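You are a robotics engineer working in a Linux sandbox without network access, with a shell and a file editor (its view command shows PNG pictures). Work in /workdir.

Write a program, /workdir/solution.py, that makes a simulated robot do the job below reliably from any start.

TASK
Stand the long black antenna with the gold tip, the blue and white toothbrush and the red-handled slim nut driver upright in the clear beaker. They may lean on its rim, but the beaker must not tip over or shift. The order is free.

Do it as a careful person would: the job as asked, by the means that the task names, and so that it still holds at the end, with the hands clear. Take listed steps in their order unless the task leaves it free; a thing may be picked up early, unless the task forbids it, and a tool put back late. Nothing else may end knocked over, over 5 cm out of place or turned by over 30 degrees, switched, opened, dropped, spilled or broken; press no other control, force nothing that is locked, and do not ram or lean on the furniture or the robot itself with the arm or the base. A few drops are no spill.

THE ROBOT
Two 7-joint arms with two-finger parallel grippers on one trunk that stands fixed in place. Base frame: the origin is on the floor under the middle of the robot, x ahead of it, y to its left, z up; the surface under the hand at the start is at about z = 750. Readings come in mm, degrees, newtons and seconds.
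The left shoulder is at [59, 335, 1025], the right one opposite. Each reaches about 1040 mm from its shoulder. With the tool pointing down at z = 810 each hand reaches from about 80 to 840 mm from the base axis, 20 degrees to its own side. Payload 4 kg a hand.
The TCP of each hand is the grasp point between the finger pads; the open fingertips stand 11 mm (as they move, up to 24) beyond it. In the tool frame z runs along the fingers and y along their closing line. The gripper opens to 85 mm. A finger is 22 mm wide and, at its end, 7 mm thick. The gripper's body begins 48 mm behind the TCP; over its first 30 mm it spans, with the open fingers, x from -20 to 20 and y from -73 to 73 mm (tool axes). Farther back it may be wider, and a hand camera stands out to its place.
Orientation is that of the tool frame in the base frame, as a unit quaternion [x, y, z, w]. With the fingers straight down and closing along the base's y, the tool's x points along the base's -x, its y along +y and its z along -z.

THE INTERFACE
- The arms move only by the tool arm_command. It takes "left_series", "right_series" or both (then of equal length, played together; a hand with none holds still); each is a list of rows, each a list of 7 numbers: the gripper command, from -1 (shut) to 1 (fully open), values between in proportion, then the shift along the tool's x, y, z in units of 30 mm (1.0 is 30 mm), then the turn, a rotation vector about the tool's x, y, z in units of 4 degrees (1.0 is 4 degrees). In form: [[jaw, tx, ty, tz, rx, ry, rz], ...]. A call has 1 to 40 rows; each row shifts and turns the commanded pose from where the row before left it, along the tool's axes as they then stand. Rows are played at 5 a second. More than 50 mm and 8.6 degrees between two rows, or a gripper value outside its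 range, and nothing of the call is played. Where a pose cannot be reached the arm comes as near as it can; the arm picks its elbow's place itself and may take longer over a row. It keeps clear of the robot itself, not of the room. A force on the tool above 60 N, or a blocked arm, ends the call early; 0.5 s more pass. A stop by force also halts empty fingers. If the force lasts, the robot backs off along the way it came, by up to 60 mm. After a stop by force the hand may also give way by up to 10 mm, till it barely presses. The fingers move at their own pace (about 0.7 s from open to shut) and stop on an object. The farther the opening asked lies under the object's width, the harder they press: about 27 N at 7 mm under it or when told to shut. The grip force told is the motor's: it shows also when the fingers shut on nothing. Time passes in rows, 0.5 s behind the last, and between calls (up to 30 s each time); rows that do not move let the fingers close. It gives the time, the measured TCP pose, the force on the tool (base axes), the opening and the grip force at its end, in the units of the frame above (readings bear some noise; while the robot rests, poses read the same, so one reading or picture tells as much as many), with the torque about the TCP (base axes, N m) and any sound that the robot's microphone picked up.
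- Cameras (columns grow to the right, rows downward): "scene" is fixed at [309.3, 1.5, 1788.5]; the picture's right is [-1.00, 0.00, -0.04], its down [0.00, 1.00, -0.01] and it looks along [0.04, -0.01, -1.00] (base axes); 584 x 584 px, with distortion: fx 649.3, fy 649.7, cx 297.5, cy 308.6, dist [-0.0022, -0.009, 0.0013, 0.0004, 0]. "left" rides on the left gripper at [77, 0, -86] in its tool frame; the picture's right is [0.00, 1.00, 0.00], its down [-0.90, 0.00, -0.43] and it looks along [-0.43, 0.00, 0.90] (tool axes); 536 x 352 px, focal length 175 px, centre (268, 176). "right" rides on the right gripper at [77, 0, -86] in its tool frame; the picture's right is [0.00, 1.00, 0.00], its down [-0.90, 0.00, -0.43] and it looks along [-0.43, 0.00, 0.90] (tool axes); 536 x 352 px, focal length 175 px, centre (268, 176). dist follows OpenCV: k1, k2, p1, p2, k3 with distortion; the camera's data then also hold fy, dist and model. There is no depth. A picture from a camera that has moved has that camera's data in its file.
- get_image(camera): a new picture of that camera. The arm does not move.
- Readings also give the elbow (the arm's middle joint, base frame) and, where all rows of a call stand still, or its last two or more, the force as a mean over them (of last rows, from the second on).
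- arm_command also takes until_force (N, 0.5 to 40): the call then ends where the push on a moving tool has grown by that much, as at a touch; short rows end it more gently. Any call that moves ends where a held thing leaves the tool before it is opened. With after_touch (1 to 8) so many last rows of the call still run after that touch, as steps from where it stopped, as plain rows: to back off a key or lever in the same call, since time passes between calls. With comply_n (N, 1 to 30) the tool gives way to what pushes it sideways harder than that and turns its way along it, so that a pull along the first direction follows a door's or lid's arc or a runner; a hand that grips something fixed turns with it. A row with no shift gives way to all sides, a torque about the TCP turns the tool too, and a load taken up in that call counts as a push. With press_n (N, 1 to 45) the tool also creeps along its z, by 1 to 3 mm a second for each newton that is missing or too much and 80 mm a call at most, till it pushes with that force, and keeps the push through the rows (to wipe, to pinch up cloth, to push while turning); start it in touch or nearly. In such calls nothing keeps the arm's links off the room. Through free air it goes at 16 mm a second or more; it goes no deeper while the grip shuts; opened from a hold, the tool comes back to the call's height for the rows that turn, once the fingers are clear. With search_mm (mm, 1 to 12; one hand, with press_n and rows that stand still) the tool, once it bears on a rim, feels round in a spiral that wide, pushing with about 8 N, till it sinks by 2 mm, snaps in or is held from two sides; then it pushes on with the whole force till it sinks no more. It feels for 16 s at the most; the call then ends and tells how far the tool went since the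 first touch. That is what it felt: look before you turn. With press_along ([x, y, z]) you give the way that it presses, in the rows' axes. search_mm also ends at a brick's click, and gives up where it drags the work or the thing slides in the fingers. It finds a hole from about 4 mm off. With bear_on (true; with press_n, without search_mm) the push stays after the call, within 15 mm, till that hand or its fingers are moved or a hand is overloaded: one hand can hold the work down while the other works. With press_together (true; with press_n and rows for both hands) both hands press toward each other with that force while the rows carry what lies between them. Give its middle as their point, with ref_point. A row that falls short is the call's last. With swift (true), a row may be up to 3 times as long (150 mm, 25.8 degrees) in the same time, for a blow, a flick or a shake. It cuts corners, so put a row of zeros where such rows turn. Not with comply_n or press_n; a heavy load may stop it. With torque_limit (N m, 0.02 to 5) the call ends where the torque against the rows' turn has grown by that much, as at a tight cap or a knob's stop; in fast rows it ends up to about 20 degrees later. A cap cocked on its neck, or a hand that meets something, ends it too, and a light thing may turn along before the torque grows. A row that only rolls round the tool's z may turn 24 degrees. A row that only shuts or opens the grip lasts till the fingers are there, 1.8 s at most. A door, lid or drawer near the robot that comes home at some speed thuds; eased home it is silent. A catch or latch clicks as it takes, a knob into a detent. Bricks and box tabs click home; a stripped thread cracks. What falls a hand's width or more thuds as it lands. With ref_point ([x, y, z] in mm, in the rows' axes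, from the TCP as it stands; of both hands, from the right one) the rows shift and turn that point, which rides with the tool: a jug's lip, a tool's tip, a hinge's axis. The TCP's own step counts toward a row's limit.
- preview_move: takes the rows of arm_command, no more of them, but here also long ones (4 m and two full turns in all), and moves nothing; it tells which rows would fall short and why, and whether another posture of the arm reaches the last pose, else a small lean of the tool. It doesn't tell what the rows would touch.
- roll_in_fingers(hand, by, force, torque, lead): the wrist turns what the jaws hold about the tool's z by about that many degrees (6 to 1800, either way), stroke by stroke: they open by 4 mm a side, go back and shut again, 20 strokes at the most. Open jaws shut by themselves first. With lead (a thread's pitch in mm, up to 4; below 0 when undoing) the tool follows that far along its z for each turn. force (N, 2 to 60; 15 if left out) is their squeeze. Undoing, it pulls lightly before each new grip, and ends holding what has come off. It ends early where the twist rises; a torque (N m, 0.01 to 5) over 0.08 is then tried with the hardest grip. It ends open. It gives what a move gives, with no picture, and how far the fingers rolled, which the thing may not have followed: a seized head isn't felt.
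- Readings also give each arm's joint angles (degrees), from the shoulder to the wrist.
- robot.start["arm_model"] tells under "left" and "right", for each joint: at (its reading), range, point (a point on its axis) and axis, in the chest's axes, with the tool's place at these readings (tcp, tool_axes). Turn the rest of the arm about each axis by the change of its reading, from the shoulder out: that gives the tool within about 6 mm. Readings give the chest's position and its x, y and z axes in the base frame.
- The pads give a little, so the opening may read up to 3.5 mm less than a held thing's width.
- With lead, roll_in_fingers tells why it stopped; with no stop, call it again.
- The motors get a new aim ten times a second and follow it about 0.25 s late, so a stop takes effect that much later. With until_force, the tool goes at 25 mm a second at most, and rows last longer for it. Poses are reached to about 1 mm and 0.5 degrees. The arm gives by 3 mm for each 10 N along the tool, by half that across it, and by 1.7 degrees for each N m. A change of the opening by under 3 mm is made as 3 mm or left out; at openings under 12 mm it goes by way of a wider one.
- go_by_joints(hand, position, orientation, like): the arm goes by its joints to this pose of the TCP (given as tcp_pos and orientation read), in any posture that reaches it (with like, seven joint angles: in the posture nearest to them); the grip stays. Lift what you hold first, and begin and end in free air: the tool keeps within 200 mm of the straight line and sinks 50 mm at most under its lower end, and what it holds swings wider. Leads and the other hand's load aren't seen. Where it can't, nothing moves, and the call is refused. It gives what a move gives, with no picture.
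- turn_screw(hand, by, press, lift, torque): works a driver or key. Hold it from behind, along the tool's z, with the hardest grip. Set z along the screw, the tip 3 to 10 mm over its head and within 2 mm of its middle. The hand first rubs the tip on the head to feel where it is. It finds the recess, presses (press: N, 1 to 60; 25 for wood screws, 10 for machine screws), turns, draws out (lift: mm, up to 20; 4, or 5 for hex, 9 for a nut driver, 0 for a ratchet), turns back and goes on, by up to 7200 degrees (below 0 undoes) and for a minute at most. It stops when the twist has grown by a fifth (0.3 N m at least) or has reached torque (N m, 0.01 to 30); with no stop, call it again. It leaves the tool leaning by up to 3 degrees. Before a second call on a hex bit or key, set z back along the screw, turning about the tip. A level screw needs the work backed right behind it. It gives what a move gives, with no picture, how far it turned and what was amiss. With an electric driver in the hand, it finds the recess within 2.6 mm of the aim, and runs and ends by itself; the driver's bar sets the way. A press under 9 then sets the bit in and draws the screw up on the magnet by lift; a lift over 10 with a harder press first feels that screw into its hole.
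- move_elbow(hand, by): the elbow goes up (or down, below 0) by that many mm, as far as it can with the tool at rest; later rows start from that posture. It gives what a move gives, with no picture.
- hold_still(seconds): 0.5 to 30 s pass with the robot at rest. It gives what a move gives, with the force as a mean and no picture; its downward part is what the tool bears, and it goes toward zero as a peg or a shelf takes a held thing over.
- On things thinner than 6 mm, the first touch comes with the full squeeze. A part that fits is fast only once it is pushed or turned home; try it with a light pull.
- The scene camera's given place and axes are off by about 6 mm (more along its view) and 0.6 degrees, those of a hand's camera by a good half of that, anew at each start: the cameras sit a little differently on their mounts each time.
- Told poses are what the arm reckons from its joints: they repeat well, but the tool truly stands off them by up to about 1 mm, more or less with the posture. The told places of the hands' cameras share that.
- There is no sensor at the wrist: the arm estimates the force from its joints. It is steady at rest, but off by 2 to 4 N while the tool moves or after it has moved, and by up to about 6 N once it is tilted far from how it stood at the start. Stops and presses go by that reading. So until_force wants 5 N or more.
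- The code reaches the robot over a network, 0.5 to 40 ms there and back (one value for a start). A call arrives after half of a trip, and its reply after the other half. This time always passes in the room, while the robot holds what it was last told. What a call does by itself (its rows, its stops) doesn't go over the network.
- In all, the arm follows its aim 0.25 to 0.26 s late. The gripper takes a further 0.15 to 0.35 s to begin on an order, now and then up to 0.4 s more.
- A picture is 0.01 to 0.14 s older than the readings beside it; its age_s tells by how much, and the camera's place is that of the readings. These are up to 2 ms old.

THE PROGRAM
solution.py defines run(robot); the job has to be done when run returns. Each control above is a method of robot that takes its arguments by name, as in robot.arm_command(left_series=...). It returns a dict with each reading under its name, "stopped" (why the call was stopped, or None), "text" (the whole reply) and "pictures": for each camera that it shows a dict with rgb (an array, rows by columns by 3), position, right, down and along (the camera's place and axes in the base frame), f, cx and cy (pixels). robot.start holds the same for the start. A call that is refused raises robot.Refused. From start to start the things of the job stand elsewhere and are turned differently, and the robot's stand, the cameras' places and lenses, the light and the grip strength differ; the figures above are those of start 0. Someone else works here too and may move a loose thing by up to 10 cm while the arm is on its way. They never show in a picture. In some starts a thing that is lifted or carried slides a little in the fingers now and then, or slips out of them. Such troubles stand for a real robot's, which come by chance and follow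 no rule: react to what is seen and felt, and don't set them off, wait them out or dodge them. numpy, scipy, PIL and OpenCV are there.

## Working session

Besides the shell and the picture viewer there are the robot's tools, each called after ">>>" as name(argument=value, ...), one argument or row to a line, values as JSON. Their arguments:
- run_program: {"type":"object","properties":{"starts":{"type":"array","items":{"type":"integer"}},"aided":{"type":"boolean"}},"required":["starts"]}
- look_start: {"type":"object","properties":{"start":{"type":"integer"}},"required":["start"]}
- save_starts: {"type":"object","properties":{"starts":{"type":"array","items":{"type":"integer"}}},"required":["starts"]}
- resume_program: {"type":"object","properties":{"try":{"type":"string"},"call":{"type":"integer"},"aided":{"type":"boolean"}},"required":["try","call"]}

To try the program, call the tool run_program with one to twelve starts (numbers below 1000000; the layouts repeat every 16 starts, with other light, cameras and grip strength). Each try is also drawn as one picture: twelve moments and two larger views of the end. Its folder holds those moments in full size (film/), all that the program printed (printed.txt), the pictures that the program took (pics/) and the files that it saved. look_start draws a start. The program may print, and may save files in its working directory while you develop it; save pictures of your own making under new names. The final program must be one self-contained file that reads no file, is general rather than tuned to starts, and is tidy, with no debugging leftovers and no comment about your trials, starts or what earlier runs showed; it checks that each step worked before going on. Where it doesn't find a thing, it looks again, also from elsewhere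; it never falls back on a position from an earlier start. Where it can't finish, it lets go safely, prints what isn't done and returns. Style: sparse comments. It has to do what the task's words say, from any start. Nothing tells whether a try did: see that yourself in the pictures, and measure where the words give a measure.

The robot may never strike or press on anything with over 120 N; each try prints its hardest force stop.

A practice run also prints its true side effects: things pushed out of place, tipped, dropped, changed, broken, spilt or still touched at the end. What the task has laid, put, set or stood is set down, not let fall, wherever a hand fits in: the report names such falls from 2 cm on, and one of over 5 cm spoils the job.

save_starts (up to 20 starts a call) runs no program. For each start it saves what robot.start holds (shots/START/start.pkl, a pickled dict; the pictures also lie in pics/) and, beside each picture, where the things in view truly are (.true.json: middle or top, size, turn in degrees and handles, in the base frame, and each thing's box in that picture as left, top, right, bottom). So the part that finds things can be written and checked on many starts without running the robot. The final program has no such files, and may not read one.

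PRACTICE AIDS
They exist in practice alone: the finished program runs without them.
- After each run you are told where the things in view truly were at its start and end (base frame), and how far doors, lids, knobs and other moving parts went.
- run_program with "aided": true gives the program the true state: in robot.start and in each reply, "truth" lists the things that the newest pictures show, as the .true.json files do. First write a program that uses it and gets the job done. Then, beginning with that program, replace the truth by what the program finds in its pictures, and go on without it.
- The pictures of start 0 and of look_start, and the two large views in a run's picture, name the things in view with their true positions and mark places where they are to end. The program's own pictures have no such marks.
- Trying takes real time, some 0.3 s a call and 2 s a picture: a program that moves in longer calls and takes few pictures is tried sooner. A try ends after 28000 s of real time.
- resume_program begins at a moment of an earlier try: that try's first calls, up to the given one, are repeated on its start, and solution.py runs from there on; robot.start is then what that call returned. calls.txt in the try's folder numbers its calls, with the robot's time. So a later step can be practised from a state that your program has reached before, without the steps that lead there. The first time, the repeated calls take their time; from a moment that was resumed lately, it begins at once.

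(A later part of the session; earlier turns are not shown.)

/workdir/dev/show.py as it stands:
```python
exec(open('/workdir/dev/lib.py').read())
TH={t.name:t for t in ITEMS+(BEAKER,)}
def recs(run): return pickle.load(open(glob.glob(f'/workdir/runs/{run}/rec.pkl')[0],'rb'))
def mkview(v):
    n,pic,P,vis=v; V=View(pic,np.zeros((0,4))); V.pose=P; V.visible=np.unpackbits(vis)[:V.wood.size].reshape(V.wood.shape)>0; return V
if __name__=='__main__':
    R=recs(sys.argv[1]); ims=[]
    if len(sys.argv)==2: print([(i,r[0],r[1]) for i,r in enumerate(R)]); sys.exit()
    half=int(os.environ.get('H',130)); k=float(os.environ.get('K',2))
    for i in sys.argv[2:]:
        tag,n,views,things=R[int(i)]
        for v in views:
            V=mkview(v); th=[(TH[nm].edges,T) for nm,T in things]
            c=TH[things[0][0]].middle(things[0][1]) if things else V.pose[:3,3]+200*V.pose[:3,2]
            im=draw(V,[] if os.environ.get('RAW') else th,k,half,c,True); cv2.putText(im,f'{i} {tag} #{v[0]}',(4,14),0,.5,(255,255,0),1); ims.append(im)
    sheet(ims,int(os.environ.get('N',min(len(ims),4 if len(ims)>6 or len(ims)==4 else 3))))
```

>>> run_program(
  starts=[3,4,7,11,12],
  aided=true,
)

```text
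start 3: the program ran to its end; ended at 469 s after 223 calls; force stops 0; side effects: none; picture: runs/013_start3/film.png
truly, at the start (base frame, mm): toothbrush middle [609.0, -67.0, 758.0], turned 129.0 degrees; beaker middle [513.0, -434.0, 785.0], turned -4.0 degrees; nut driver middle [259.0, 21.0, 759.0], turned -83.0 degrees; long antenna middle [373.0, -132.0, 755.0], turned -22.0 degrees; sponge middle [340.0, -380.0, 766.0]; cleaning dish middle [340.0, -530.0, 763.0], turned 180.0 degrees; front right bare motor middle [612.0, -284.0, 771.0], turned to -0.0 degrees (shut 0.0, open 360.0); third head strap link middle [670.0, -90.0, 762.0], turned to -0.0 degrees (shut -60.0, open 60.0); fourth head strap link middle [691.0, -64.0, 762.0], turned to -0.0 degrees (shut -60.0, open 60.0)
truly, at the end (base frame, mm): toothbrush middle [477.0, -427.0, 840.0], turned 173.0 degrees; beaker middle [513.0, -434.0, 785.0], turned -4.0 degrees; nut driver middle [523.0, -445.0, 831.0], turned 32.0 degrees; long antenna middle [544.0, -400.0, 854.0], turned -135.0 degrees; cleaning dish middle [340.0, -530.0, 763.0], turned 180.0 degrees; pliers middle [372.0, -680.0, 758.0], turned -100.0 degrees; dish cloth middle [399.0, 520.0, 751.0], its own corners [[534.0, 681.0, 751.0], [240.0, 654.0, 752.0], [262.0, 361.0, 751.0], [560.0, 383.0, 752.0]], 100% lying open; sponge middle [340.0, -380.0, 766.0]
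truly, parts that move: front right bare motor turns from 0 (shut) to 360 (open) degrees: -0 at the start, -0 to -0 on the way, -0 at the end; third head strap link turns from -60 (shut) to 60 (open) degrees: -0 at the start, -0 to -0 on the way, -0 at the end; fourth head strap link turns from -60 (shut) to 60 (open) degrees: -0 at the start, -0 to -0 on the way, -0 at the end; front left bare motor turns from 0 (shut) to 360 (open) degrees: 0 at the start, 0 to 0 on the way, 0 at the end; rear right bare motor turns from 0 (shut) to 360 (open) degrees: -0 at the start, -0 to -0 on the way, -0 at the end; rear left bare motor turns from 0 (shut) to 360 (open) degrees: 0 at the start, 0 to 0 on the way, 0 at the end; second head strap link turns from -60 (shut) to 60 (open) degrees: -0 at the start, -0 to -0 on the way, -0 at the end; first head strap link turns from -60 (shut) to 60 (open) degrees: -0 at the start, -0 to -0 on the way, -0 at the end
Setback: no free way for the right arm
All three stand in the beaker.

start 4: the program ran to its end; ended at 518 s after 256 calls; force stops 0; side effects: none; picture: runs/013_start4/film.png
truly, at the start (base frame, mm): toothbrush middle [606.0, -10.0, 758.0], turned -21.0 degrees; beaker middle [602.0, -115.0, 785.0], turned 134.0 degrees; nut driver middle [478.0, 240.0, 759.0], turned -109.0 degrees; long antenna middle [323.0, 289.0, 755.0], turned -166.0 degrees; dish cloth middle [399.0, 520.0, 751.0], its own corners [[533.0, 681.0, 751.0], [239.0, 654.0, 752.0], [262.0, 361.0, 751.0], [560.0, 384.0, 752.0]], 100% lying open
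truly, at the end (base frame, mm): toothbrush middle [572.0, -137.0, 837.0], turned -149.0 degrees; beaker middle [602.0, -115.0, 785.0], turned 134.0 degrees; nut driver middle [597.0, -102.0, 831.0], turned 105.0 degrees; long antenna middle [648.0, -115.0, 855.0], turned -175.0 degrees; cleaning dish middle [340.0, -530.0, 763.0], turned -180.0 degrees; pliers middle [372.0, -680.0, 758.0], turned -100.0 degrees; dish cloth middle [399.0, 520.0, 751.0], its own corners [[533.0, 681.0, 751.0], [239.0, 654.0, 752.0], [262.0, 361.0, 751.0], [560.0, 384.0, 752.0]], 100% lying open; sponge middle [340.0, -380.0, 766.0]
truly, parts that move: third head strap link turns from -60 (shut) to 60 (open) degrees: -0 at the start, -2.2 to -0 on the way, -2.2 at the end; second head strap link turns from -60 (shut) to 60 (open) degrees: -0 at the start, -0.7 to -0 on the way, -0.7 at the end; fourth head strap link turns from -60 (shut) to 60 (open) degrees: -0 at the start, -0.3 to -0 on the way, -0.3 at the end; first head strap link turns from -60 (shut) to 60 (open) degrees: -0 at the start, -0.4 to -0 on the way, -0.4 at the end; front right bare motor turns from 0 (shut) to 360 (open) degrees: -0 at the start, -0 to -0 on the way, -0 at the end; fifth head strap link turns from -60 (shut) to 60 (open) degrees: -0 at the start, -0 to 2.4 on the way, 2.4 at the end; sixth head strap link turns from -60 (shut) to 60 (open) degrees: -0 at the start, -0 to 1.2 on the way, 1.2 at the end; rear right bare motor turns from 0 (shut) to 360 (open) degrees: -0 at the start, -0 to -0 on the way, -0 at the end
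Setback: the toothbrush is not in the fingers
All three stand in the beaker.

start 7: the program ran to its end; ended at 650 s after 330 calls; force stops 0; side effects: none; picture: runs/013_start7/film.png
truly, at the start (base frame, mm): toothbrush middle [526.0, -181.0, 758.0], turned -82.0 degrees; beaker middle [344.0, -146.0, 785.0], turned 105.0 degrees; nut driver middle [349.0, -59.0, 759.0], turned -5.0 degrees; long antenna middle [544.0, 218.0, 755.0], turned 59.0 degrees; sponge middle [340.0, -380.0, 766.0]; front right bare motor middle [612.0, -284.0, 771.0], turned to -0.0 degrees (shut 0.0, open 360.0); third head strap link middle [670.0, -90.0, 762.0], turned to -0.0 degrees (shut -60.0, open 60.0); second head strap link middle [683.0, -119.0, 762.0], turned to -0.0 degrees (shut -60.0, open 60.0); first head strap link middle [709.0, -134.0, 762.0], turned to -0.0 degrees (shut -60.0, open 60.0); fourth head strap link middle [691.0, -64.0, 762.0], turned to -0.0 degrees (shut -60.0, open 60.0); dish cloth middle [399.0, 520.0, 751.0], its own corners [[534.0, 681.0, 751.0], [240.0, 654.0, 752.0], [262.0, 361.0, 751.0], [560.0, 383.0, 752.0]], 100% lying open; spiral cable wrap middle [708.0, -102.0, 756.0], turned 112.0 degrees; bare quadcopter middle [715.0, -338.0, 780.0], turned -162.0 degrees
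truly, at the end (base frame, mm): toothbrush middle [324.0, -116.0, 841.0], turned 128.0 degrees; beaker middle [344.0, -146.0, 785.0], turned 105.0 degrees; nut driver middle [344.0, -161.0, 831.0], turned -49.0 degrees; long antenna middle [390.0, -147.0, 854.0], turned 176.0 degrees; cleaning dish middle [340.0, -530.0, 763.0], turned 180.0 degrees; pliers middle [372.0, -680.0, 758.0], turned -100.0 degrees; dish cloth middle [399.0, 520.0, 751.0], its own corners [[534.0, 681.0, 751.0], [240.0, 654.0, 752.0], [262.0, 361.0, 751.0], [560.0, 383.0, 752.0]], 100% lying open; sponge middle [340.0, -380.0, 766.0]
truly, parts that move: front right bare motor turns from 0 (shut) to 360 (open) degrees: -0 at the start, -0 to -0 on the way, -0 at the end; third head strap link turns from -60 (shut) to 60 (open) degrees: -0 at the start, -0 to -0 on the way, -0 at the end; second head strap link turns from -60 (shut) to 60 (open) degrees: -0 at the start, -0 to -0 on the way, -0 at the end; first head strap link turns from -60 (shut) to 60 (open) degrees: -0 at the start, -0 to -0 on the way, -0 at the end; fourth head strap link turns from -60 (shut) to 60 (open) degrees: -0 at the start, -0 to -0 on the way, -0 at the end; fifth head strap link turns from -60 (shut) to 60 (open) degrees: -0 at the start, -0 to -0 on the way, -0 at the end; rear right bare motor turns from 0 (shut) to 360 (open) degrees: -0 at the start, -0 to -0 on the way, -0 at the end; sixth head strap link turns from -60 (shut) to 60 (open) degrees: -0 at the start, -0 to -0 on the way, -0 at the end
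Setback: the nut driver is not in the fingers
Setback: the antenna is not in the fingers
All three stand in the beaker.

start 11: the program ran to its end; ended at 837 s after 411 calls; force stops 0; side effects: none; picture: runs/013_start11/film.png
truly, at the start (base frame, mm): toothbrush middle [317.0, 36.0, 758.0], turned 92.0 degrees; beaker middle [517.0, -248.0, 785.0], turned 3.0 degrees; nut driver middle [446.0, 210.0, 759.0], turned -121.0 degrees; long antenna middle [511.0, -2.0, 755.0], turned -132.0 degrees; front right bare motor middle [662.0, -334.0, 771.0], turned to -0.0 degrees (shut 0.0, open 360.0); third head strap link middle [720.0, -140.0, 762.0], turned to -0.0 degrees (shut -60.0, open 60.0); second head strap link middle [733.0, -169.0, 762.0], turned to -0.0 degrees (shut -60.0, open 60.0); sponge middle [390.0, -430.0, 766.0]; fourth head strap link middle [741.0, -114.0, 762.0], turned to -0.0 degrees (shut -60.0, open 60.0); first head strap link middle [759.0, -184.0, 762.0], turned to -0.0 degrees (shut -60.0, open 60.0); spiral cable wrap middle [758.0, -152.0, 756.0], turned 112.0 degrees; fifth head strap link middle [776.0, -107.0, 762.0], turned to -0.0 degrees (shut -60.0, open 60.0); rear right bare motor middle [804.0, -288.0, 771.0], turned to -0.0 degrees (shut 0.0, open 360.0); bare quadcopter middle [765.0, -388.0, 780.0], turned -162.0 degrees; sixth head strap link middle [808.0, -112.0, 762.0], turned to -0.0 degrees (shut -60.0, open 60.0); dish cloth middle [449.0, 470.0, 751.0], its own corners [[584.0, 631.0, 751.0], [290.0, 604.0, 752.0], [312.0, 311.0, 751.0], [610.0, 333.0, 752.0]], 100% lying open
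truly, at the end (base frame, mm): toothbrush middle [488.0, -228.0, 843.0], turned 149.0 degrees; beaker middle [516.0, -248.0, 785.0], turned 3.0 degrees; nut driver middle [522.0, -260.0, 831.0], turned -10.0 degrees; long antenna middle [558.0, -233.0, 855.0], turned -145.0 degrees; cleaning dish middle [390.0, -580.0, 763.0], turned 180.0 degrees; sponge middle [390.0, -430.0, 766.0]; pliers middle [422.0, -730.0, 758.0], turned -100.0 degrees; dish cloth middle [449.0, 470.0, 751.0], its own corners [[584.0, 631.0, 751.0], [290.0, 604.0, 752.0], [312.0, 311.0, 751.0], [610.0, 333.0, 752.0]], 100% lying open
truly, parts that move: front right bare motor turns from 0 (shut) to 360 (open) degrees: -0 at the start, -0 to -0 on the way, -0 at the end; third head strap link turns from -60 (shut) to 60 (open) degrees: -0 at the start, -0 to -0 on the way, -0 at the end; second head strap link turns from -60 (shut) to 60 (open) degrees: -0 at the start, -0 to -0 on the way, -0 at the end; fourth head strap link turns from -60 (shut) to 60 (open) degrees: -0 at the start, -0 to -0 on the way, -0 at the end; first head strap link turns from -60 (shut) to 60 (open) degrees: -0 at the start, -0 to -0 on the way, -0 at the end; fifth head strap link turns from -60 (shut) to 60 (open) degrees: -0 at the start, -0 to -0 on the way, -0 at the end; rear right bare motor turns from 0 (shut) to 360 (open) degrees: -0 at the start, -0 to -0 on the way, -0 at the end; sixth head strap link turns from -60 (shut) to 60 (open) degrees: -0 at the start, -0 to -0 on the way, -0 at the end
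Setback: the nut driver is not in the fingers
Setback: the nut driver is not in the fingers
Setback: the toothbrush is not in the fingers
All three stand in the beaker.

start 12: the program ran to its end; ended at 549 s after 269 calls; force stops 0; side effects: none; picture: runs/013_start12/film.png
truly, at the start (base frame, mm): toothbrush middle [538.0, -105.0, 758.0], turned 123.0 degrees; beaker middle [388.0, -222.0, 785.0], turned 117.0 degrees; nut driver middle [257.0, 188.0, 759.0], turned -26.0 degrees; long antenna middle [622.0, 144.0, 755.0], turned -27.0 degrees; front right bare motor middle [612.0, -284.0, 771.0], turned to -0.0 degrees (shut 0.0, open 360.0); sponge middle [340.0, -380.0, 766.0]; third head strap link middle [670.0, -90.0, 762.0], turned to -0.0 degrees (shut -60.0, open 60.0); second head strap link middle [683.0, -119.0, 762.0], turned to -0.0 degrees (shut -60.0, open 60.0); fourth head strap link middle [691.0, -64.0, 762.0], turned to -0.0 degrees (shut -60.0, open 60.0); first head strap link middle [709.0, -134.0, 762.0], turned to -0.0 degrees (shut -60.0, open 60.0); spiral cable wrap middle [708.0, -102.0, 756.0], turned 112.0 degrees; fifth head strap link middle [726.0, -57.0, 762.0], turned to -0.0 degrees (shut -60.0, open 60.0); rear right bare motor middle [754.0, -238.0, 771.0], turned to -0.0 degrees (shut 0.0, open 360.0); bare quadcopter middle [715.0, -338.0, 780.0], turned -162.0 degrees
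truly, at the end (base frame, mm): toothbrush middle [358.0, -205.0, 839.0], turned 150.0 degrees; beaker middle [388.0, -223.0, 785.0], turned 116.0 degrees; nut driver middle [390.0, -241.0, 831.0], turned 28.0 degrees; long antenna middle [432.0, -212.0, 855.0], turned -128.0 degrees; cleaning dish middle [340.0, -530.0, 763.0], turned 180.0 degrees; pliers middle [372.0, -680.0, 758.0], turned -100.0 degrees; dish cloth middle [399.0, 520.0, 751.0], its own corners [[534.0, 681.0, 751.0], [240.0, 654.0, 752.0], [262.0, 361.0, 751.0], [560.0, 383.0, 752.0]], 100% lying open; sponge middle [340.0, -380.0, 766.0]
truly, parts that move: front right bare motor turns from 0 (shut) to 360 (open) degrees: -0 at the start, -0 to -0 on the way, -0 at the end; third head strap link turns from -60 (shut) to 60 (open) degrees: -0 at the start, -0 to -0 on the way, -0 at the end; second head strap link turns from -60 (shut) to 60 (open) degrees: -0 at the start, -0 to -0 on the way, -0 at the end; fourth head strap link turns from -60 (shut) to 60 (open) degrees: -0 at the start, -0 to -0 on the way, -0 at the end; first head strap link turns from -60 (shut) to 60 (open) degrees: -0 at the start, -0 to -0 on the way, -0 at the end; fifth head strap link turns from -60 (shut) to 60 (open) degrees: -0 at the start, -0 to -0 on the way, -0 at the end; rear right bare motor turns from 0 (shut) to 360 (open) degrees: -0 at the start, -0 to -0 on the way, -0 at the end; front left bare motor turns from 0 (shut) to 360 (open) degrees: 0 at the start, 0 to 0 on the way, 0 at the end
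Setback: the nut driver is not in the fingers
Setback: no free way for the right arm
All three stand in the beaker.
```

```bash
cd /workdir && cat > dev/brief.sh <<'EOF'
#!/bin/bash
for f in /workdir/runs/$1/log.txt; do echo "== $f"; grep -E "$2" $f | sed -E 's/ \([0-9.]+s (#[0-9]+)\)/ \1/' | cut -c1-${3:-170}; done
EOF
chmod +x dev/brief.sh; dev/brief.sh '013_*' "PRINT|STOP.*(held|block|above)|stands_out|pick |NONE|False beaker|wide=True" | grep -v "global="
```

```text
== /workdir/runs/013_start11/log.txt
[ 127]   STOP 52 arm_command stopped in row 4 (left hand): the held thing left the tool; the commanded p | None
[ 127] PRINT Setback: the nut driver is not in the fingers
[ 163] stands_out nut driver False q0.12 colour[0.0, 0.0] #74
[ 234]   STOP 105 arm_command stopped in row 7 (right hand): the held thing left the tool; the commanded  | None
[ 234] PRINT Setback: the nut driver is not in the fingers
[ 266] stands_out nut driver False q0.09 colour[0.0, 0.0] #123
[ 339] pick nut driver True w5.6 z24.0 #155
[ 419] stands_out nut driver True q0.34 colour[0.77, 0.82] #198
[ 458] pick antenna True w7.2 z24.0 #218
[ 535] stands_out nut driver True q0.27 colour[0.45, 0.73] #257
[ 535] stands_out antenna True q0.72 colour[0.88, 1.0] #257
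[ 562] pick toothbrush True w10.0 z24.2 #270
[ 589] fit_held toothbrush wide=True q0.17 0.16 d[-0.7 -0.  -0.9] r[-0.  -0.1 -0. ] mid[ 492.7 -231.2  933.9] foot[ 505.1 -235.9  839.8] lean8.0@159 TRUE[492, -226, 937] 
[ 589] check_hold False beaker [ 516.4 -246.9] w9.6 TRUE[517, -248, 785] y3 t0 z750 #285
[ 602]   STOP 291 go_by_joints stopped (left hand): the held thing left the tool; the commanded pose is no | None
[ 602] PRINT Setback: the toothbrush is not in the fingers
[ 636] stands_out nut driver True q0.34 colour[0.77, 0.0] #311
[ 636] stands_out antenna True q0.62 colour[0.91, 0.77] #311
[ 636] stands_out toothbrush False q0.08 colour[0.0, 0.0] #311
[ 741] pick toothbrush True w8.8 z24.2 #362
[ 772] fit_held toothbrush wide=True q0.30 0.22 d[ 1.1 -0.  -1.5] r[ 0.   0.2 -0. ] mid[ 489.2 -239.1  936. ] foot[ 498.9 -242.1  841.5] lean6.1@163 TRUE[489, -234, 938] 
[ 825] stands_out nut driver True q0.25 colour[0.27, 0.0] #406
[ 825] stands_out antenna True q0.63 colour[0.91, 0.77] #406
[ 825] stands_out toothbrush True q0.39 colour[0.0, 0.91] #406
[ 837] PRINT All three stand in the beaker.
== /workdir/runs/013_start12/log.txt
[ 112]   STOP 44 arm_command stopped in row 5 (right hand): the held thing left the tool; the commanded  | None
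[ 112] PRINT Setback: the nut driver is not in the fingers
[ 144] stands_out nut driver False q0.08 colour[0.0, 0.0] #64
[ 217] pick nut driver True w5.6 z24.0 #98
[ 232] fit_held nut driver wide=True q0.33 0.19 d[-5.3 -0.   4.7] r[ 0.  -6.2  0. ] mid[ 369.5 -167.   928.4] foot[ 371.6 -174.8  850.8] lean5.9@105 TRUE[370, -168, 932] 
[ 251] PRINT Setback: no free way for the right arm
[ 294] stands_out nut driver True q0.33 colour[0.5, 0.55] #140
[ 326] pick antenna True w7.2 z24.0 #156
[ 360] fit_held antenna wide=True q0.28 0.19 d[-1.   0.  -0.7] r[-4.9  1.8 -0. ] mid[ 407.9 -218.1  942.5] foot[ 403.6 -215.6  839.6] lean2.0@-42 TRUE[422, -218, 942] y-3
[ 419] stands_out nut driver True q0.31 colour[0.45, 0.36] #205
[ 419] stands_out antenna True q0.62 colour[0.88, 0.77] #205
[ 447] pick toothbrush True w9.9 z24.2 #218
[ 533] stands_out nut driver True q0.25 colour[0.45, 0.45] #262
[ 533] stands_out antenna True q0.75 colour[1.0, 1.0] #262
[ 533] stands_out toothbrush True q0.31 colour[0.0, 0.18] #262
[ 549] PRINT All three stand in the beaker.
== /workdir/runs/013_start3/log.txt
[ 125] recognise nut driver NONE TRUE[322, 12, 759] y-82 t0 z750 #53
[ 132] pick nut driver False w85.1 #58
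[ 159] pick nut driver True w5.6 z23.7 #69
[ 227] stands_out nut driver True q0.33 colour[0.45, 0.64] #106
[ 255] pick antenna True w7.2 z23.5 #118
[ 326] stands_out nut driver True q0.32 colour[0.45, 0.55] #153
[ 326] stands_out antenna True q0.67 colour[1.0, 0.95] #153
[ 366] pick toothbrush True w10.1 z23.5 #174
[ 392] fit_held toothbrush wide=True q0.28 0.26 d[-0.3 -0.  -0.3] r[-0.  -0.9  0. ] mid[ 467.1 -366.6  949.8] foot[ 479.7 -368.1  855.6] lean7.6@173 TRUE[466, -363, 952] 
[ 410] PRINT Setback: no free way for the right arm
[ 454] stands_out nut driver True q0.32 colour[0.36, 0.64] #217
[ 454] stands_out antenna True q0.62 colour[0.88, 0.77] #217
[ 454] stands_out toothbrush True q0.31 colour[0.27, 0.0] #217
[ 469] PRINT All three stand in the beaker.
== /workdir/runs/013_start4/log.txt
[ 136] pick nut driver True w5.5 z24.0 #57
[ 157] fit_held nut driver wide=True q0.28 0.22 d[-0.4  0.   2.1] r[-0.  -2.2 -0. ] mid[ 598.  -100.8  918.8] foot[ 597.5 -104.   840.9] lean2.4@80 TRUE[597, -102, 918] y
[ 204] stands_out nut driver True q0.25 colour[0.45, 0.36] #94
[ 228] pick antenna True w7.3 z24.1 #106
[ 250] fit_held antenna wide=True q0.25 0.15 d[-33.3  -1.5  -7. ] r[-22.6  -6.   -1.2] mid[625.9 -49.5 925.6] foot[620.7 -60.1 823.3] lean6.7@72 TRUE[642, -44, 959] y-68 
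[ 253] fit_held antenna wide=True q0.25 0.20 d[-11.7  -0.4  -2.1] r[-6.   1.7  0.1] mid[ 622.  -113.8  932.9] foot[ 617.9 -111.1  830. ] lean1.9@-44 TRUE[636, -113, 943] 
[ 309] stands_out nut driver True q0.24 colour[0.27, 0.64] #147
[ 309] stands_out antenna True q0.57 colour[1.0, 1.0] #147
[ 332]   STOP 159 arm_command stopped in row 6 (left hand): the held thing left the tool; the commanded p | None
[ 332] PRINT Setback: the toothbrush is not in the fingers
[ 370] stands_out nut driver True q0.29 colour[0.86, 0.55] #180
[ 370] stands_out antenna True q0.56 colour[0.91, 1.0] #180
[ 370] stands_out toothbrush False q0.14 colour[0.0, 0.0] #180
[ 416] pick toothbrush True w9.9 z24.3 #207
[ 505] stands_out nut driver True q0.18 colour[0.5, 1.0] #251
[ 505] stands_out antenna True q0.48 colour[0.91, 1.0] #251
[ 505] stands_out toothbrush True q0.35 colour[0.55, 0.0] #251
[ 518] PRINT All three stand in the beaker.
== /workdir/runs/013_start7/log.txt
[ 139]   STOP 62 arm_command stopped in row 4 (left hand): the held thing left the tool; the commanded p | None
[ 139] PRINT Setback: the nut driver is not in the fingers
[ 173] stands_out nut driver False q0.07 colour[0.0, 0.0] #82
[ 236] pick nut driver True w5.8 z24.1 #113
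[ 316] stands_out nut driver True q0.30 colour[0.55, 0.45] #156
[ 329] recognise antenna NONE TRUE[456, 188, 755] y58 t0 z748 #163
[ 335] pick antenna False w85.3 #168
[ 357] pick antenna True w6.8 z24.0 #179
[ 360]   STOP 180 go_by_joints stopped (left hand): the held thing left the tool; the commanded pose is no | None
[ 360] PRINT Setback: the antenna is not in the fingers
[ 394] stands_out nut driver True q0.28 colour[0.27, 0.36] #201
[ 394] stands_out antenna False q0.09 colour[0.32, 0.04] #201
[ 442] pick antenna True w6.8 z24.2 #226
[ 525] stands_out nut driver True q0.30 colour[0.73, 0.45] #269
[ 525] stands_out antenna True q0.74 colour[1.0, 0.41] #269
[ 548] pick toothbrush True w11.5 z24.3 #281
[ 634] stands_out nut driver True q0.20 colour[0.0, 0.45] #324
[ 634] stands_out antenna True q0.74 colour[0.98, 0.45] #324
[ 634] stands_out toothbrush True q0.39 colour[0.0, 0.64] #324
[ 650] PRINT All three stand in the beaker.
```

```bash
cd /workdir && for s in 3 4 7 11 12; do grep -E "^ +IN" runs/013_start$s/log.txt | tail -3 | cut -c1-150; done; grep -B12 -A6 "no free way" runs/013_start3/log.txt | cut -c1-170;  grep -B8 -A6 "no free way" runs/013_start12/log.txt | cut -c1-170
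```

```text
      IN nut driver foot[ 8.3 -7.6  3.4] lean3.4@-62 mid[ 523.2 -445.3  831.3] TRUE[523, -445, 831] y32 t90 z754
      IN antenna foot[ 9.3 11.1  3.6] lean9.7@42 mid[ 536.  -409.7  854.8] TRUE[544, -400, 854] y-135 t90 z749
      IN toothbrush foot[ -2.6 -11.5   4.2] lean22.4@147 mid[ 479.7 -425.4  842. ] TRUE[477, -427, 840] y173 t112 z749 lost=[] (2.8s #217)
      IN nut driver foot[12.7  7.8  5.2] lean18.1@158 mid[592.5 -98.  829.4] TRUE[597, -102, 831] y105 t90 z754
      IN antenna foot[17.8  1.5  3.5] lean7.5@5 mid[ 635.2 -112.6  855.4] TRUE[648, -115, 855] y-175 t92 z750
      IN toothbrush foot[7.7 5.6 4.4] lean26.9@-146 mid[ 574.3 -133.5  839.2] TRUE[572, -137, 837] y-149 t118 z749 lost=[] (3.0s #251)
      IN nut driver foot[  0.8 -14.6   3.1] lean0.9@149 mid[ 344.  -161.1  831.1] TRUE[344, -161, 831] y-49 t90 z754
      IN antenna foot[14.6  3.4  3.5] lean8.6@-9 mid[ 375.9 -146.1  855.1] TRUE[390, -147, 854] y176 t90 z749
      IN toothbrush foot[-3.2 -9.5  4.3] lean24.9@114 mid[ 324.6 -120.2  840.5] TRUE[324, -116, 841] y128 t110 z749 lost=[] (3.1s #324)
      IN nut driver foot[  3.6 -10.    3.4] lean2.9@-49 mid[ 522.2 -261.   831.3] TRUE[522, -260, 831] y-10 t90 z754
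      IN antenna foot[15.5  9.8  3.4] lean6.3@23 mid[ 543.7 -233.6  855.6] TRUE[558, -233, 855] y-145 t93 z751
      IN toothbrush foot[-0.7  1.2  3.9] lean16.9@144 mid[ 493.  -230.6  844.8] TRUE[488, -228, 843] y149 t105 z750 lost=[] (2.8s #406)
      IN nut driver foot[ -1.1 -17.5   3.1] lean0.6@-17 mid[ 387.9 -240.6  831.1] TRUE[390, -241, 831] y28 t90 z754
      IN antenna foot[17.6 -3.   3.6] lean8.9@50 mid[ 417.8 -213.8  855.1] TRUE[432, -212, 855] y-128 t96 z750
      IN toothbrush foot[ -3.2 -29.1   4.7] lean33.0@113 mid[ 364.6 -204.5  834.4] TRUE[358, -205, 839] y150 t112 z749 lost=[] (2.7s #262)
[ 392] fit_beaker check_hold [ 512.1 -432.8] q0.54 (0.0s #186)
[ 392] fit_held toothbrush wide=False q0.28 0.26 d[-0.3 -0.  -0.3] r[-0.  -0.9  0. ] mid[ 467.1 -366.6  949.8] foot[ 479.7 -368.1  855.6] lean7.6@173 TRUE[466, -363, 952]
[ 392] fit_held toothbrush wide=True q0.28 0.26 d[-0.3 -0.  -0.3] r[-0.  -0.9  0. ] mid[ 467.1 -366.6  949.8] foot[ 479.7 -368.1  855.6] lean7.6@173 TRUE[466, -363, 952] 
[ 392] check_hold True beaker [ 512.7 -433.4] w10.1 TRUE[513, -434, 785] y-4 t0 z750 (0.5s #186)
[ 392] insertion near=True 1.7 foot[-5.2  0.   6.8] lean14.4@180 (0.3s #186)
[ 394] fit_beaker check_hold [ 512.1 -431.9] q0.54 (0.0s #188)
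[ 394] fit_held toothbrush wide=False q0.36 0.34 d[ 0.8 -0.  -0.7] r[-0.  -0.3  0. ] mid[ 483.9 -434.3  935.8] foot[ 496.1 -434.8  841.6] lean7.4@178 TRUE[483, -430, 937]
[ 394] check_hold True beaker [ 512.7 -433.4] w10.1 TRUE[513, -434, 785] y-4 t0 z750 (0.2s #188)
[ 398] fit_beaker check_hold [ 511.8 -431.9] q0.52 (0.0s #190)
[ 398] fit_held toothbrush wide=False q0.37 0.34 d[-0.   0.  -1.1] r[ 0.  -0.5  0. ] mid[ 489.6 -434.5  893.1] foot[ 501.7 -435.2  798.8] lean7.3@176 TRUE[489, -430, 895]
[ 398] check_hold True beaker [ 512.7 -433.4] w10.1 TRUE[513, -434, 785] y-4 t0 z750 (0.1s #190)
[ 405] lower True foot[-4.8  0.4  3. ] lean14.4@-179 want foot[-5.2  0.   6.8] lean14.4@180 F[3.3, 1.3, -0.7] (0.3s #193)
[ 410] PRINT Setback: no free way for the right arm
[ 454] fit_beaker check_beaker [ 512.8 -433.8] q0.51 (0.0s #217)
[ 454] fit_standing nut driver global=True q0.32 mid[ 523.2 -445.3  831.3] foot[ 8.3 -7.6  3.4] lean3.4@-62 TRUE[523, -445, 831] y32 t90 z754 (0.6s #217)
[ 454] stands_out nut driver True q0.32 colour[0.36, 0.64] (0.0s #217)
[ 454] fit_standing antenna global=True q0.62 mid[ 536.  -409.7  854.8] foot[ 9.3 11.1  3.6] lean9.7@42 TRUE[544, -400, 854] y-135 t90 z749 (1.0s #217)
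[ 454] stands_out antenna True q0.62 colour[0.88, 0.77] (0.0s #217)
[ 454] fit_standing toothbrush global=True q0.31 mid[ 479.7 -425.4  842. ] foot[ -2.6 -11.5   4.2] lean22.4@147 TRUE[477, -427, 840] y173 t112 z749 (0.7s #217)
[ 235] fit_beaker check_hold [ 388.5 -221.7] q0.61 (0.0s #108)
[ 235] fit_held nut driver wide=False q0.35 0.25 d[-0.7  0.  -1.4] r[-0.   3.1 -0. ] mid[ 388.1 -237.8  919.3] foot[ 386.9 -233.6  841.4] lean3.2@-74 TRUE[388, -237, 918]
[ 235] check_hold True beaker [ 388.1 -222.1] w5.6 TRUE[388, -222, 785] y117 t0 z750 (0.1s #108)
[ 240] fit_beaker check_hold [ 387.8 -221.5] q0.53 (0.0s #111)
[ 240] fit_held nut driver wide=False q0.32 0.27 d[-0.1  0.  -2.1] r[ 0.   0.6 -0. ] mid[ 389.1 -238.6  877. ] foot[ 388.8 -237.4  799. ] lean0.9@-75 TRUE[389, -236, 875]
[ 240] check_hold True beaker [ 388.1 -222.1] w5.6 TRUE[388, -222, 785] y117 t0 z750 (0.1s #111)
[ 246]   STOP 114 arm_command stopped in row 7 (right hand): the force on the tool changed by as much as  | None
[ 247] lower True foot[  1.1 -14.3   5.5] lean2.1@-100 want foot[  0.  -13.7   6.3] lean2.0@-90 F[-0.8, -0.5, -1.2] (0.2s #115)
[ 251] PRINT Setback: no free way for the right arm
[ 294] fit_beaker check_beaker [ 388.4 -223.5] q0.48 (0.0s #140)
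[ 294] fit_standing nut driver global=True q0.33 mid[ 389.2 -240.4  831. ] foot[  0.9 -17.7   3. ] lean0.1@77 TRUE[389, -241, 832] y-165 t90 z754 (0.6s #140)
[ 294] stands_out nut driver True q0.33 colour[0.5, 0.55] (0.0s #140)
[ 294] check_contents 
      IN nut driver foot[  0.9 -17.7   3. ] lean0.1@77 mid[ 389.2 -240.4  831. ] TRUE[389, -241, 832] y-165 t90 z754 lost=[] (0.7s #140)
[ 294] check_beaker beaker [ 388.3 -222.8] TRUE[388, -224, 785] y116 t0 z750 (2.0s #140)
```

```bash
cd /workdir && dev/brief.sh 013_start4 "fit_held|check_hold [TF]|lower|insertion" 215 | sed -n 9,24p; dev/brief.sh 013_start11 "fit_held tooth|check_hold [F]|lower" 215;  dev/brief.sh 013_start12 "fit_held (ant|nut)|check_hold [F]|lower" 215; for s in 4 11 12; do python dev/show.py 013_start$s | tr -d "'" | sed 's/recog/r/g'; done
```

```text
[ 162] fit_held nut driver wide=False q0.29 0.26 d[ 0.5 -0.   0.8] r[ 0.  -0.1  0. ] mid[597.4 -99.9 877.4] foot[ 597.6 -100.5  799.4] lean0.5@110 TRUE[597, -100, 878] y-64 t90 z800 #72
[ 162] check_hold True beaker [ 602.4 -115. ] w5.5 TRUE[602, -115, 785] y134 t0 z750 #72
[ 169] lower True foot[-4.4 12.5  2.9] lean2.1@109 want foot[-4.7 12.9  6.3] lean2.0@110 F[-6.8, 2.5, 6.1] #75
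[ 228] insertion near=False 5.0 foot[13.2  2.3  6.6] lean10.3@10 #106
[ 250] fit_held antenna wide=False q0.25 0.15 d[ 1.7  0.  -0. ] r[-5.1 -0.2 -0. ] mid[629.  -41.5 960.5] foot[624.5 -42.1 857.6] lean1.6@16 TRUE[642, -44, 959] y-68 t92 z856 #117
[ 250] fit_held antenna wide=True q0.25 0.15 d[-33.3  -1.5  -7. ] r[-22.6  -6.   -1.2] mid[625.9 -49.5 925.6] foot[620.7 -60.1 823.3] lean6.7@72 TRUE[642, -44, 959] y-68 t92 z856 #117
[ 250] check_hold True beaker [ 602.3 -114.9] w6.8 TRUE[602, -115, 785] y134 t0 z750 #117
[ 250] insertion near=True 4.4 foot[13.2  2.3  6.6] lean10.3@10 #117
[ 253] fit_held antenna wide=False q0.22 0.20 d[ 1.  -0.   0.5] r[-0.9  2.  -0. ] mid[ 622.9 -111.1  945.5] foot[ 619.  -108.   842.6] lean2.1@-54 TRUE[636, -113, 943] y-60 t91 z840 #119
[ 253] fit_held antenna wide=True q0.25 0.20 d[-11.7  -0.4  -2.1] r[-6.   1.7  0.1] mid[ 622.  -113.8  932.9] foot[ 617.9 -111.1  830. ] lean1.9@-44 TRUE[636, -113, 943] y-60 t91 z840 #119
[ 253] check_hold True beaker [ 602.3 -114.9] w6.8 TRUE[602, -115, 785] y134 t0 z750 #119
[ 257] fit_held antenna wide=False q0.38 0.30 d[-1.4  0.  -0.7] r[-5.2  0.2 -0. ] mid[ 621.7 -112.4  899.2] foot[ 617.3 -112.4  796.3] lean1.5@5 TRUE[635, -113, 900] y-61 t91 z796 #121
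[ 257] check_hold True beaker [ 602.3 -114.9] w6.8 TRUE[602, -115, 785] y134 t0 z750 #121
[ 266] lower True foot[13.   2.6  5.3] lean10.4@11 want foot[13.2  2.3  6.6] lean10.3@10 F[-6.4, 1.0, 4.7] #125
[ 416] insertion near=False 3.3 foot[-1.6 -2.7  6.9] lean16.3@-120 #207
[ 442] fit_held toothbrush wide=False q0.48 0.47 d[ 0.8 -0.   0.5] r[ 0.  -0.3  0. ] mid[ 525.9 -106.3  950.4] foot[533.4 -94.9 856.4] lean8.2@-123 TRUE[523, -105, 952] y-134 t92 z856 #219
== /workdir/runs/013_start11/log.txt
[ 375] lower True foot[  5.3 -13.8   5.5] lean1.7@-76 want foot[  4.7 -12.9   6.3] lean2.0@-70 F[-0.2, -1.4, 1.2] #174
[ 493] lower True foot[11.5  6.8  2.1] lean10.3@30 want foot[11.6  6.7  6.6] lean10.3@30 F[1.2, 1.9, -1.0] #235
[ 587] fit_held toothbrush wide=False q0.37 0.25 d[-3.6 -0.  -0.1] r[ 0. -2.  0.] mid[ 498.9 -161.3  946.4] foot[ 510.8 -169.   852.4] lean8.6@147 TRUE[498, -157, 948] y142 t96 z853 #283
[ 589] fit_held toothbrush wide=False q0.17 0.16 d[-0.7 -0.  -0.9] r[-0.  -0.1 -0. ] mid[ 492.7 -231.2  933.9] foot[ 505.1 -235.9  839.8] lean8.0@159 TRUE[492, -226, 937] y153 t94 z841 #285
[ 589] fit_held toothbrush wide=True q0.17 0.16 d[-0.7 -0.  -0.9] r[-0.  -0.1 -0. ] mid[ 492.7 -231.2  933.9] foot[ 505.1 -235.9  839.8] lean8.0@159 TRUE[492, -226, 937] y153 t94 z841 #285
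[ 589] check_hold False beaker [ 516.4 -246.9] w9.6 TRUE[517, -248, 785] y3 t0 z750 #285
[ 589] lower False foot[-11.3  12.1  90.5] lean8.0@160 want foot[-0.2  8.6  6.9] lean15.6@160 F[0.2, 0.9, -1.9] #285
[ 770] fit_held toothbrush wide=False q0.38 0.36 d[ 1.9 -0.   0.1] r[ 0.  -0.4  0. ] mid[ 495.4 -168.9  952. ] foot[ 505.4 -173.5  857.6] lean6.7@155 TRUE[495, -165, 953] y151 t94 z857 #377
[ 772] fit_held toothbrush wide=False q0.30 0.22 d[ 1.1 -0.  -1.5] r[ 0.   0.2 -0. ] mid[ 489.2 -239.1  936. ] foot[ 498.9 -242.1  841.5] lean6.1@163 TRUE[489, -234, 938] y153 t93 z842 #379
[ 772] fit_held toothbrush wide=True q0.30 0.22 d[ 1.1 -0.  -1.5] r[ 0.   0.2 -0. ] mid[ 489.2 -239.1  936. ] foot[ 498.9 -242.1  841.5] lean6.1@163 TRUE[489, -234, 938] y153 t93 z842 #379
[ 776] fit_held toothbrush wide=False q0.27 0.24 d[ 0.  -0.  -0.4] r[0.  0.6 0. ] mid[ 494.5 -239.   894.2] foot[ 505.  -241.8  799.8] lean6.5@165 TRUE[494, -234, 896] y152 t94 z800 #381
[ 784] lower True foot[-5.7  2.2  2.7] lean13.0@160 want foot[-6.8  2.5  6.7] lean12.9@160 F[2.1, 2.4, -1.4] #384
== /workdir/runs/013_start12/log.txt
[ 232] fit_held nut driver wide=False q0.29 0.19 d[0.8 0.  1.1] r[ 0.  -2.7 -0. ] mid[ 370.1 -169.   934.3] foot[ 371.1 -172.3  856.4] lean2.5@107 TRUE[370, -168, 932] y108 t93 z854 #106
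[ 232] fit_held nut driver wide=True q0.33 0.19 d[-5.3 -0.   4.7] r[ 0.  -6.2  0. ] mid[ 369.5 -167.   928.4] foot[ 371.6 -174.8  850.8] lean5.9@105 TRUE[370, -168, 932] y108 t93 z854 #106
[ 235] fit_held nut driver wide=False q0.35 0.25 d[-0.7  0.  -1.4] r[-0.   3.1 -0. ] mid[ 388.1 -237.8  919.3] foot[ 386.9 -233.6  841.4] lean3.2@-74 TRUE[388, -237, 918] y100 t91 z840 #108
[ 240] fit_held nut driver wide=False q0.32 0.27 d[-0.1  0.  -2.1] r[ 0.   0.6 -0. ] mid[ 389.1 -238.6  877. ] foot[ 388.8 -237.4  799. ] lean0.9@-75 TRUE[389, -236, 875] y107 t94 z798 #111
[ 247] lower True foot[  1.1 -14.3   5.5] lean2.1@-100 want foot[  0.  -13.7   6.3] lean2.0@-90 F[-0.8, -0.5, -1.2] #115
[ 358] fit_held antenna wide=False q0.55 0.11 d[0.9 0.  3.1] r[-5.2  0.9 -0. ] mid[ 408.5 -144.7  959.8] foot[ 404.2 -143.6  856.8] lean1.5@-18 TRUE[422, -146, 958] y-22 t91 z854 #171
[ 360] fit_held antenna wide=False q0.28 0.19 d[-1.   0.  -0.7] r[-4.9  1.8 -0. ] mid[ 407.9 -218.1  942.5] foot[ 403.6 -215.6  839.6] lean2.0@-42 TRUE[422, -218, 942] y-32 t92 z838 #173
[ 360] fit_held antenna wide=True q0.28 0.19 d[-1.   0.  -0.7] r[-4.9  1.8 -0. ] mid[ 407.9 -218.1  942.5] foot[ 403.6 -215.6  839.6] lean2.0@-42 TRUE[422, -218, 942] y-32 t92 z838 #173
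[ 366] fit_held antenna wide=False q0.41 0.34 d[-5.   0.  -0.4] r[-3.7  1.1  0. ] mid[ 408.2 -218.4  896.9] foot[ 404.3 -217.4  794. ] lean1.3@-23 TRUE[422, -217, 901] y-45 t93 z797 #176
[ 373] lower True foot[12.9  2.3  4.8] lean10.5@17 want foot[12.9  3.5  6.6] lean10.3@15 F[-2.3, 0.2, 0.7] #179
[ 484] lower True foot[-2.5  0.5  3.2] lean16.5@160 want foot[-2.9  1.1  6.9] lean16.3@160 F[-3.5, 0.1, -1.5] #236
[(0, r, 8), (1, survey, 20), (2, r, 23), (3, r, 26), (4, r, 38), (5, r, 49), (6, r, 51), (7, r, 53), (8, held, 67), (9, held, 69), (10, held, 69), (11, held, 72), (12, survey, 94), (13, r, 98), (14, r, 100), (15, r, 102), (16, held, 117), (17, held, 117), (18, held, 119), (19, held, 119), (20, held, 121), (21, survey, 147), (22, r, 151), (23, r, 153), (24, r, 155), (25, survey, 180), (26, r, 195), (27, r, 199), (28, r, 201), (29, r, 203), (30, held, 219), (31, held, 221), (32, held, 224), (33, survey, 251)]
[(0, r, 7), (1, survey, 19), (2, r, 22), (3, r, 32), (4, r, 41), (5, r, 44), (6, r, 46), (7, r, 48), (8, survey, 74), (9, r, 87), (10, r, 97), (11, r, 99), (12, r, 101), (13, survey, 123), (14, r, 136), (15, r, 147), (16, r, 149), (17, r, 151), (18, held, 166), (19, held, 168), (20, held, 170), (21, survey, 198), (22, r, 210), (23, r, 212), (24, r, 214), (25, held, 226), (26, held, 228), (27, held, 231), (28, survey, 257), (29, r, 262), (30, r, 264), (31, r, 266), (32, held, 283), (33, held, 285), (34, held, 285), (35, survey, 311), (36, r, 350), (37, r, 354), (38, r, 356), (39, r, 358), (40, held, 377), (41, held, 379), (42, held, 379), (43, held, 381), (44, survey, 406)]
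[(0, r, 6), (1, survey, 17), (2, r, 21), (3, r, 24), (4, r, 33), (5, r, 37), (6, r, 39), (7, r, 41), (8, survey, 64), (9, r, 78), (10, r, 90), (11, r, 92), (12, r, 94), (13, held, 106), (14, held, 106), (15, held, 108), (16, held, 111), (17, survey, 140), (18, r, 148), (19, r, 150), (20, r, 152), (21, held, 171), (22, held, 173), (23, held, 173), (24, held, 176), (25, survey, 205), (26, r, 210), (27, r, 212), (28, r, 214), (29, held, 229), (30, held, 231), (31, held, 233), (32, survey, 262)]
```

```bash
cd /workdir && export OMP_NUM_THREADS=1; H=95 K=1.7 N=4 python dev/show.py 013_start4 16 18 20 9 && cp pics/a.png /tmp/a1.png && H=95 K=1.7 N=4 python dev/show.py 013_start12 21 22 24 13 && cp pics/a.png /tmp/a2.png && H=95 K=1.7 N=4 python dev/show.py 013_start11 32 33 41 43 && python -c "
import cv2,numpy as np
cv2.imwrite('/workdir/pics/a.png',np.vstack([cv2.imread(p) for p in ('/tmp/a1.png','/tmp/a2.png','/workdir/pics/a.png')]))"
```

```text
(no output)
```

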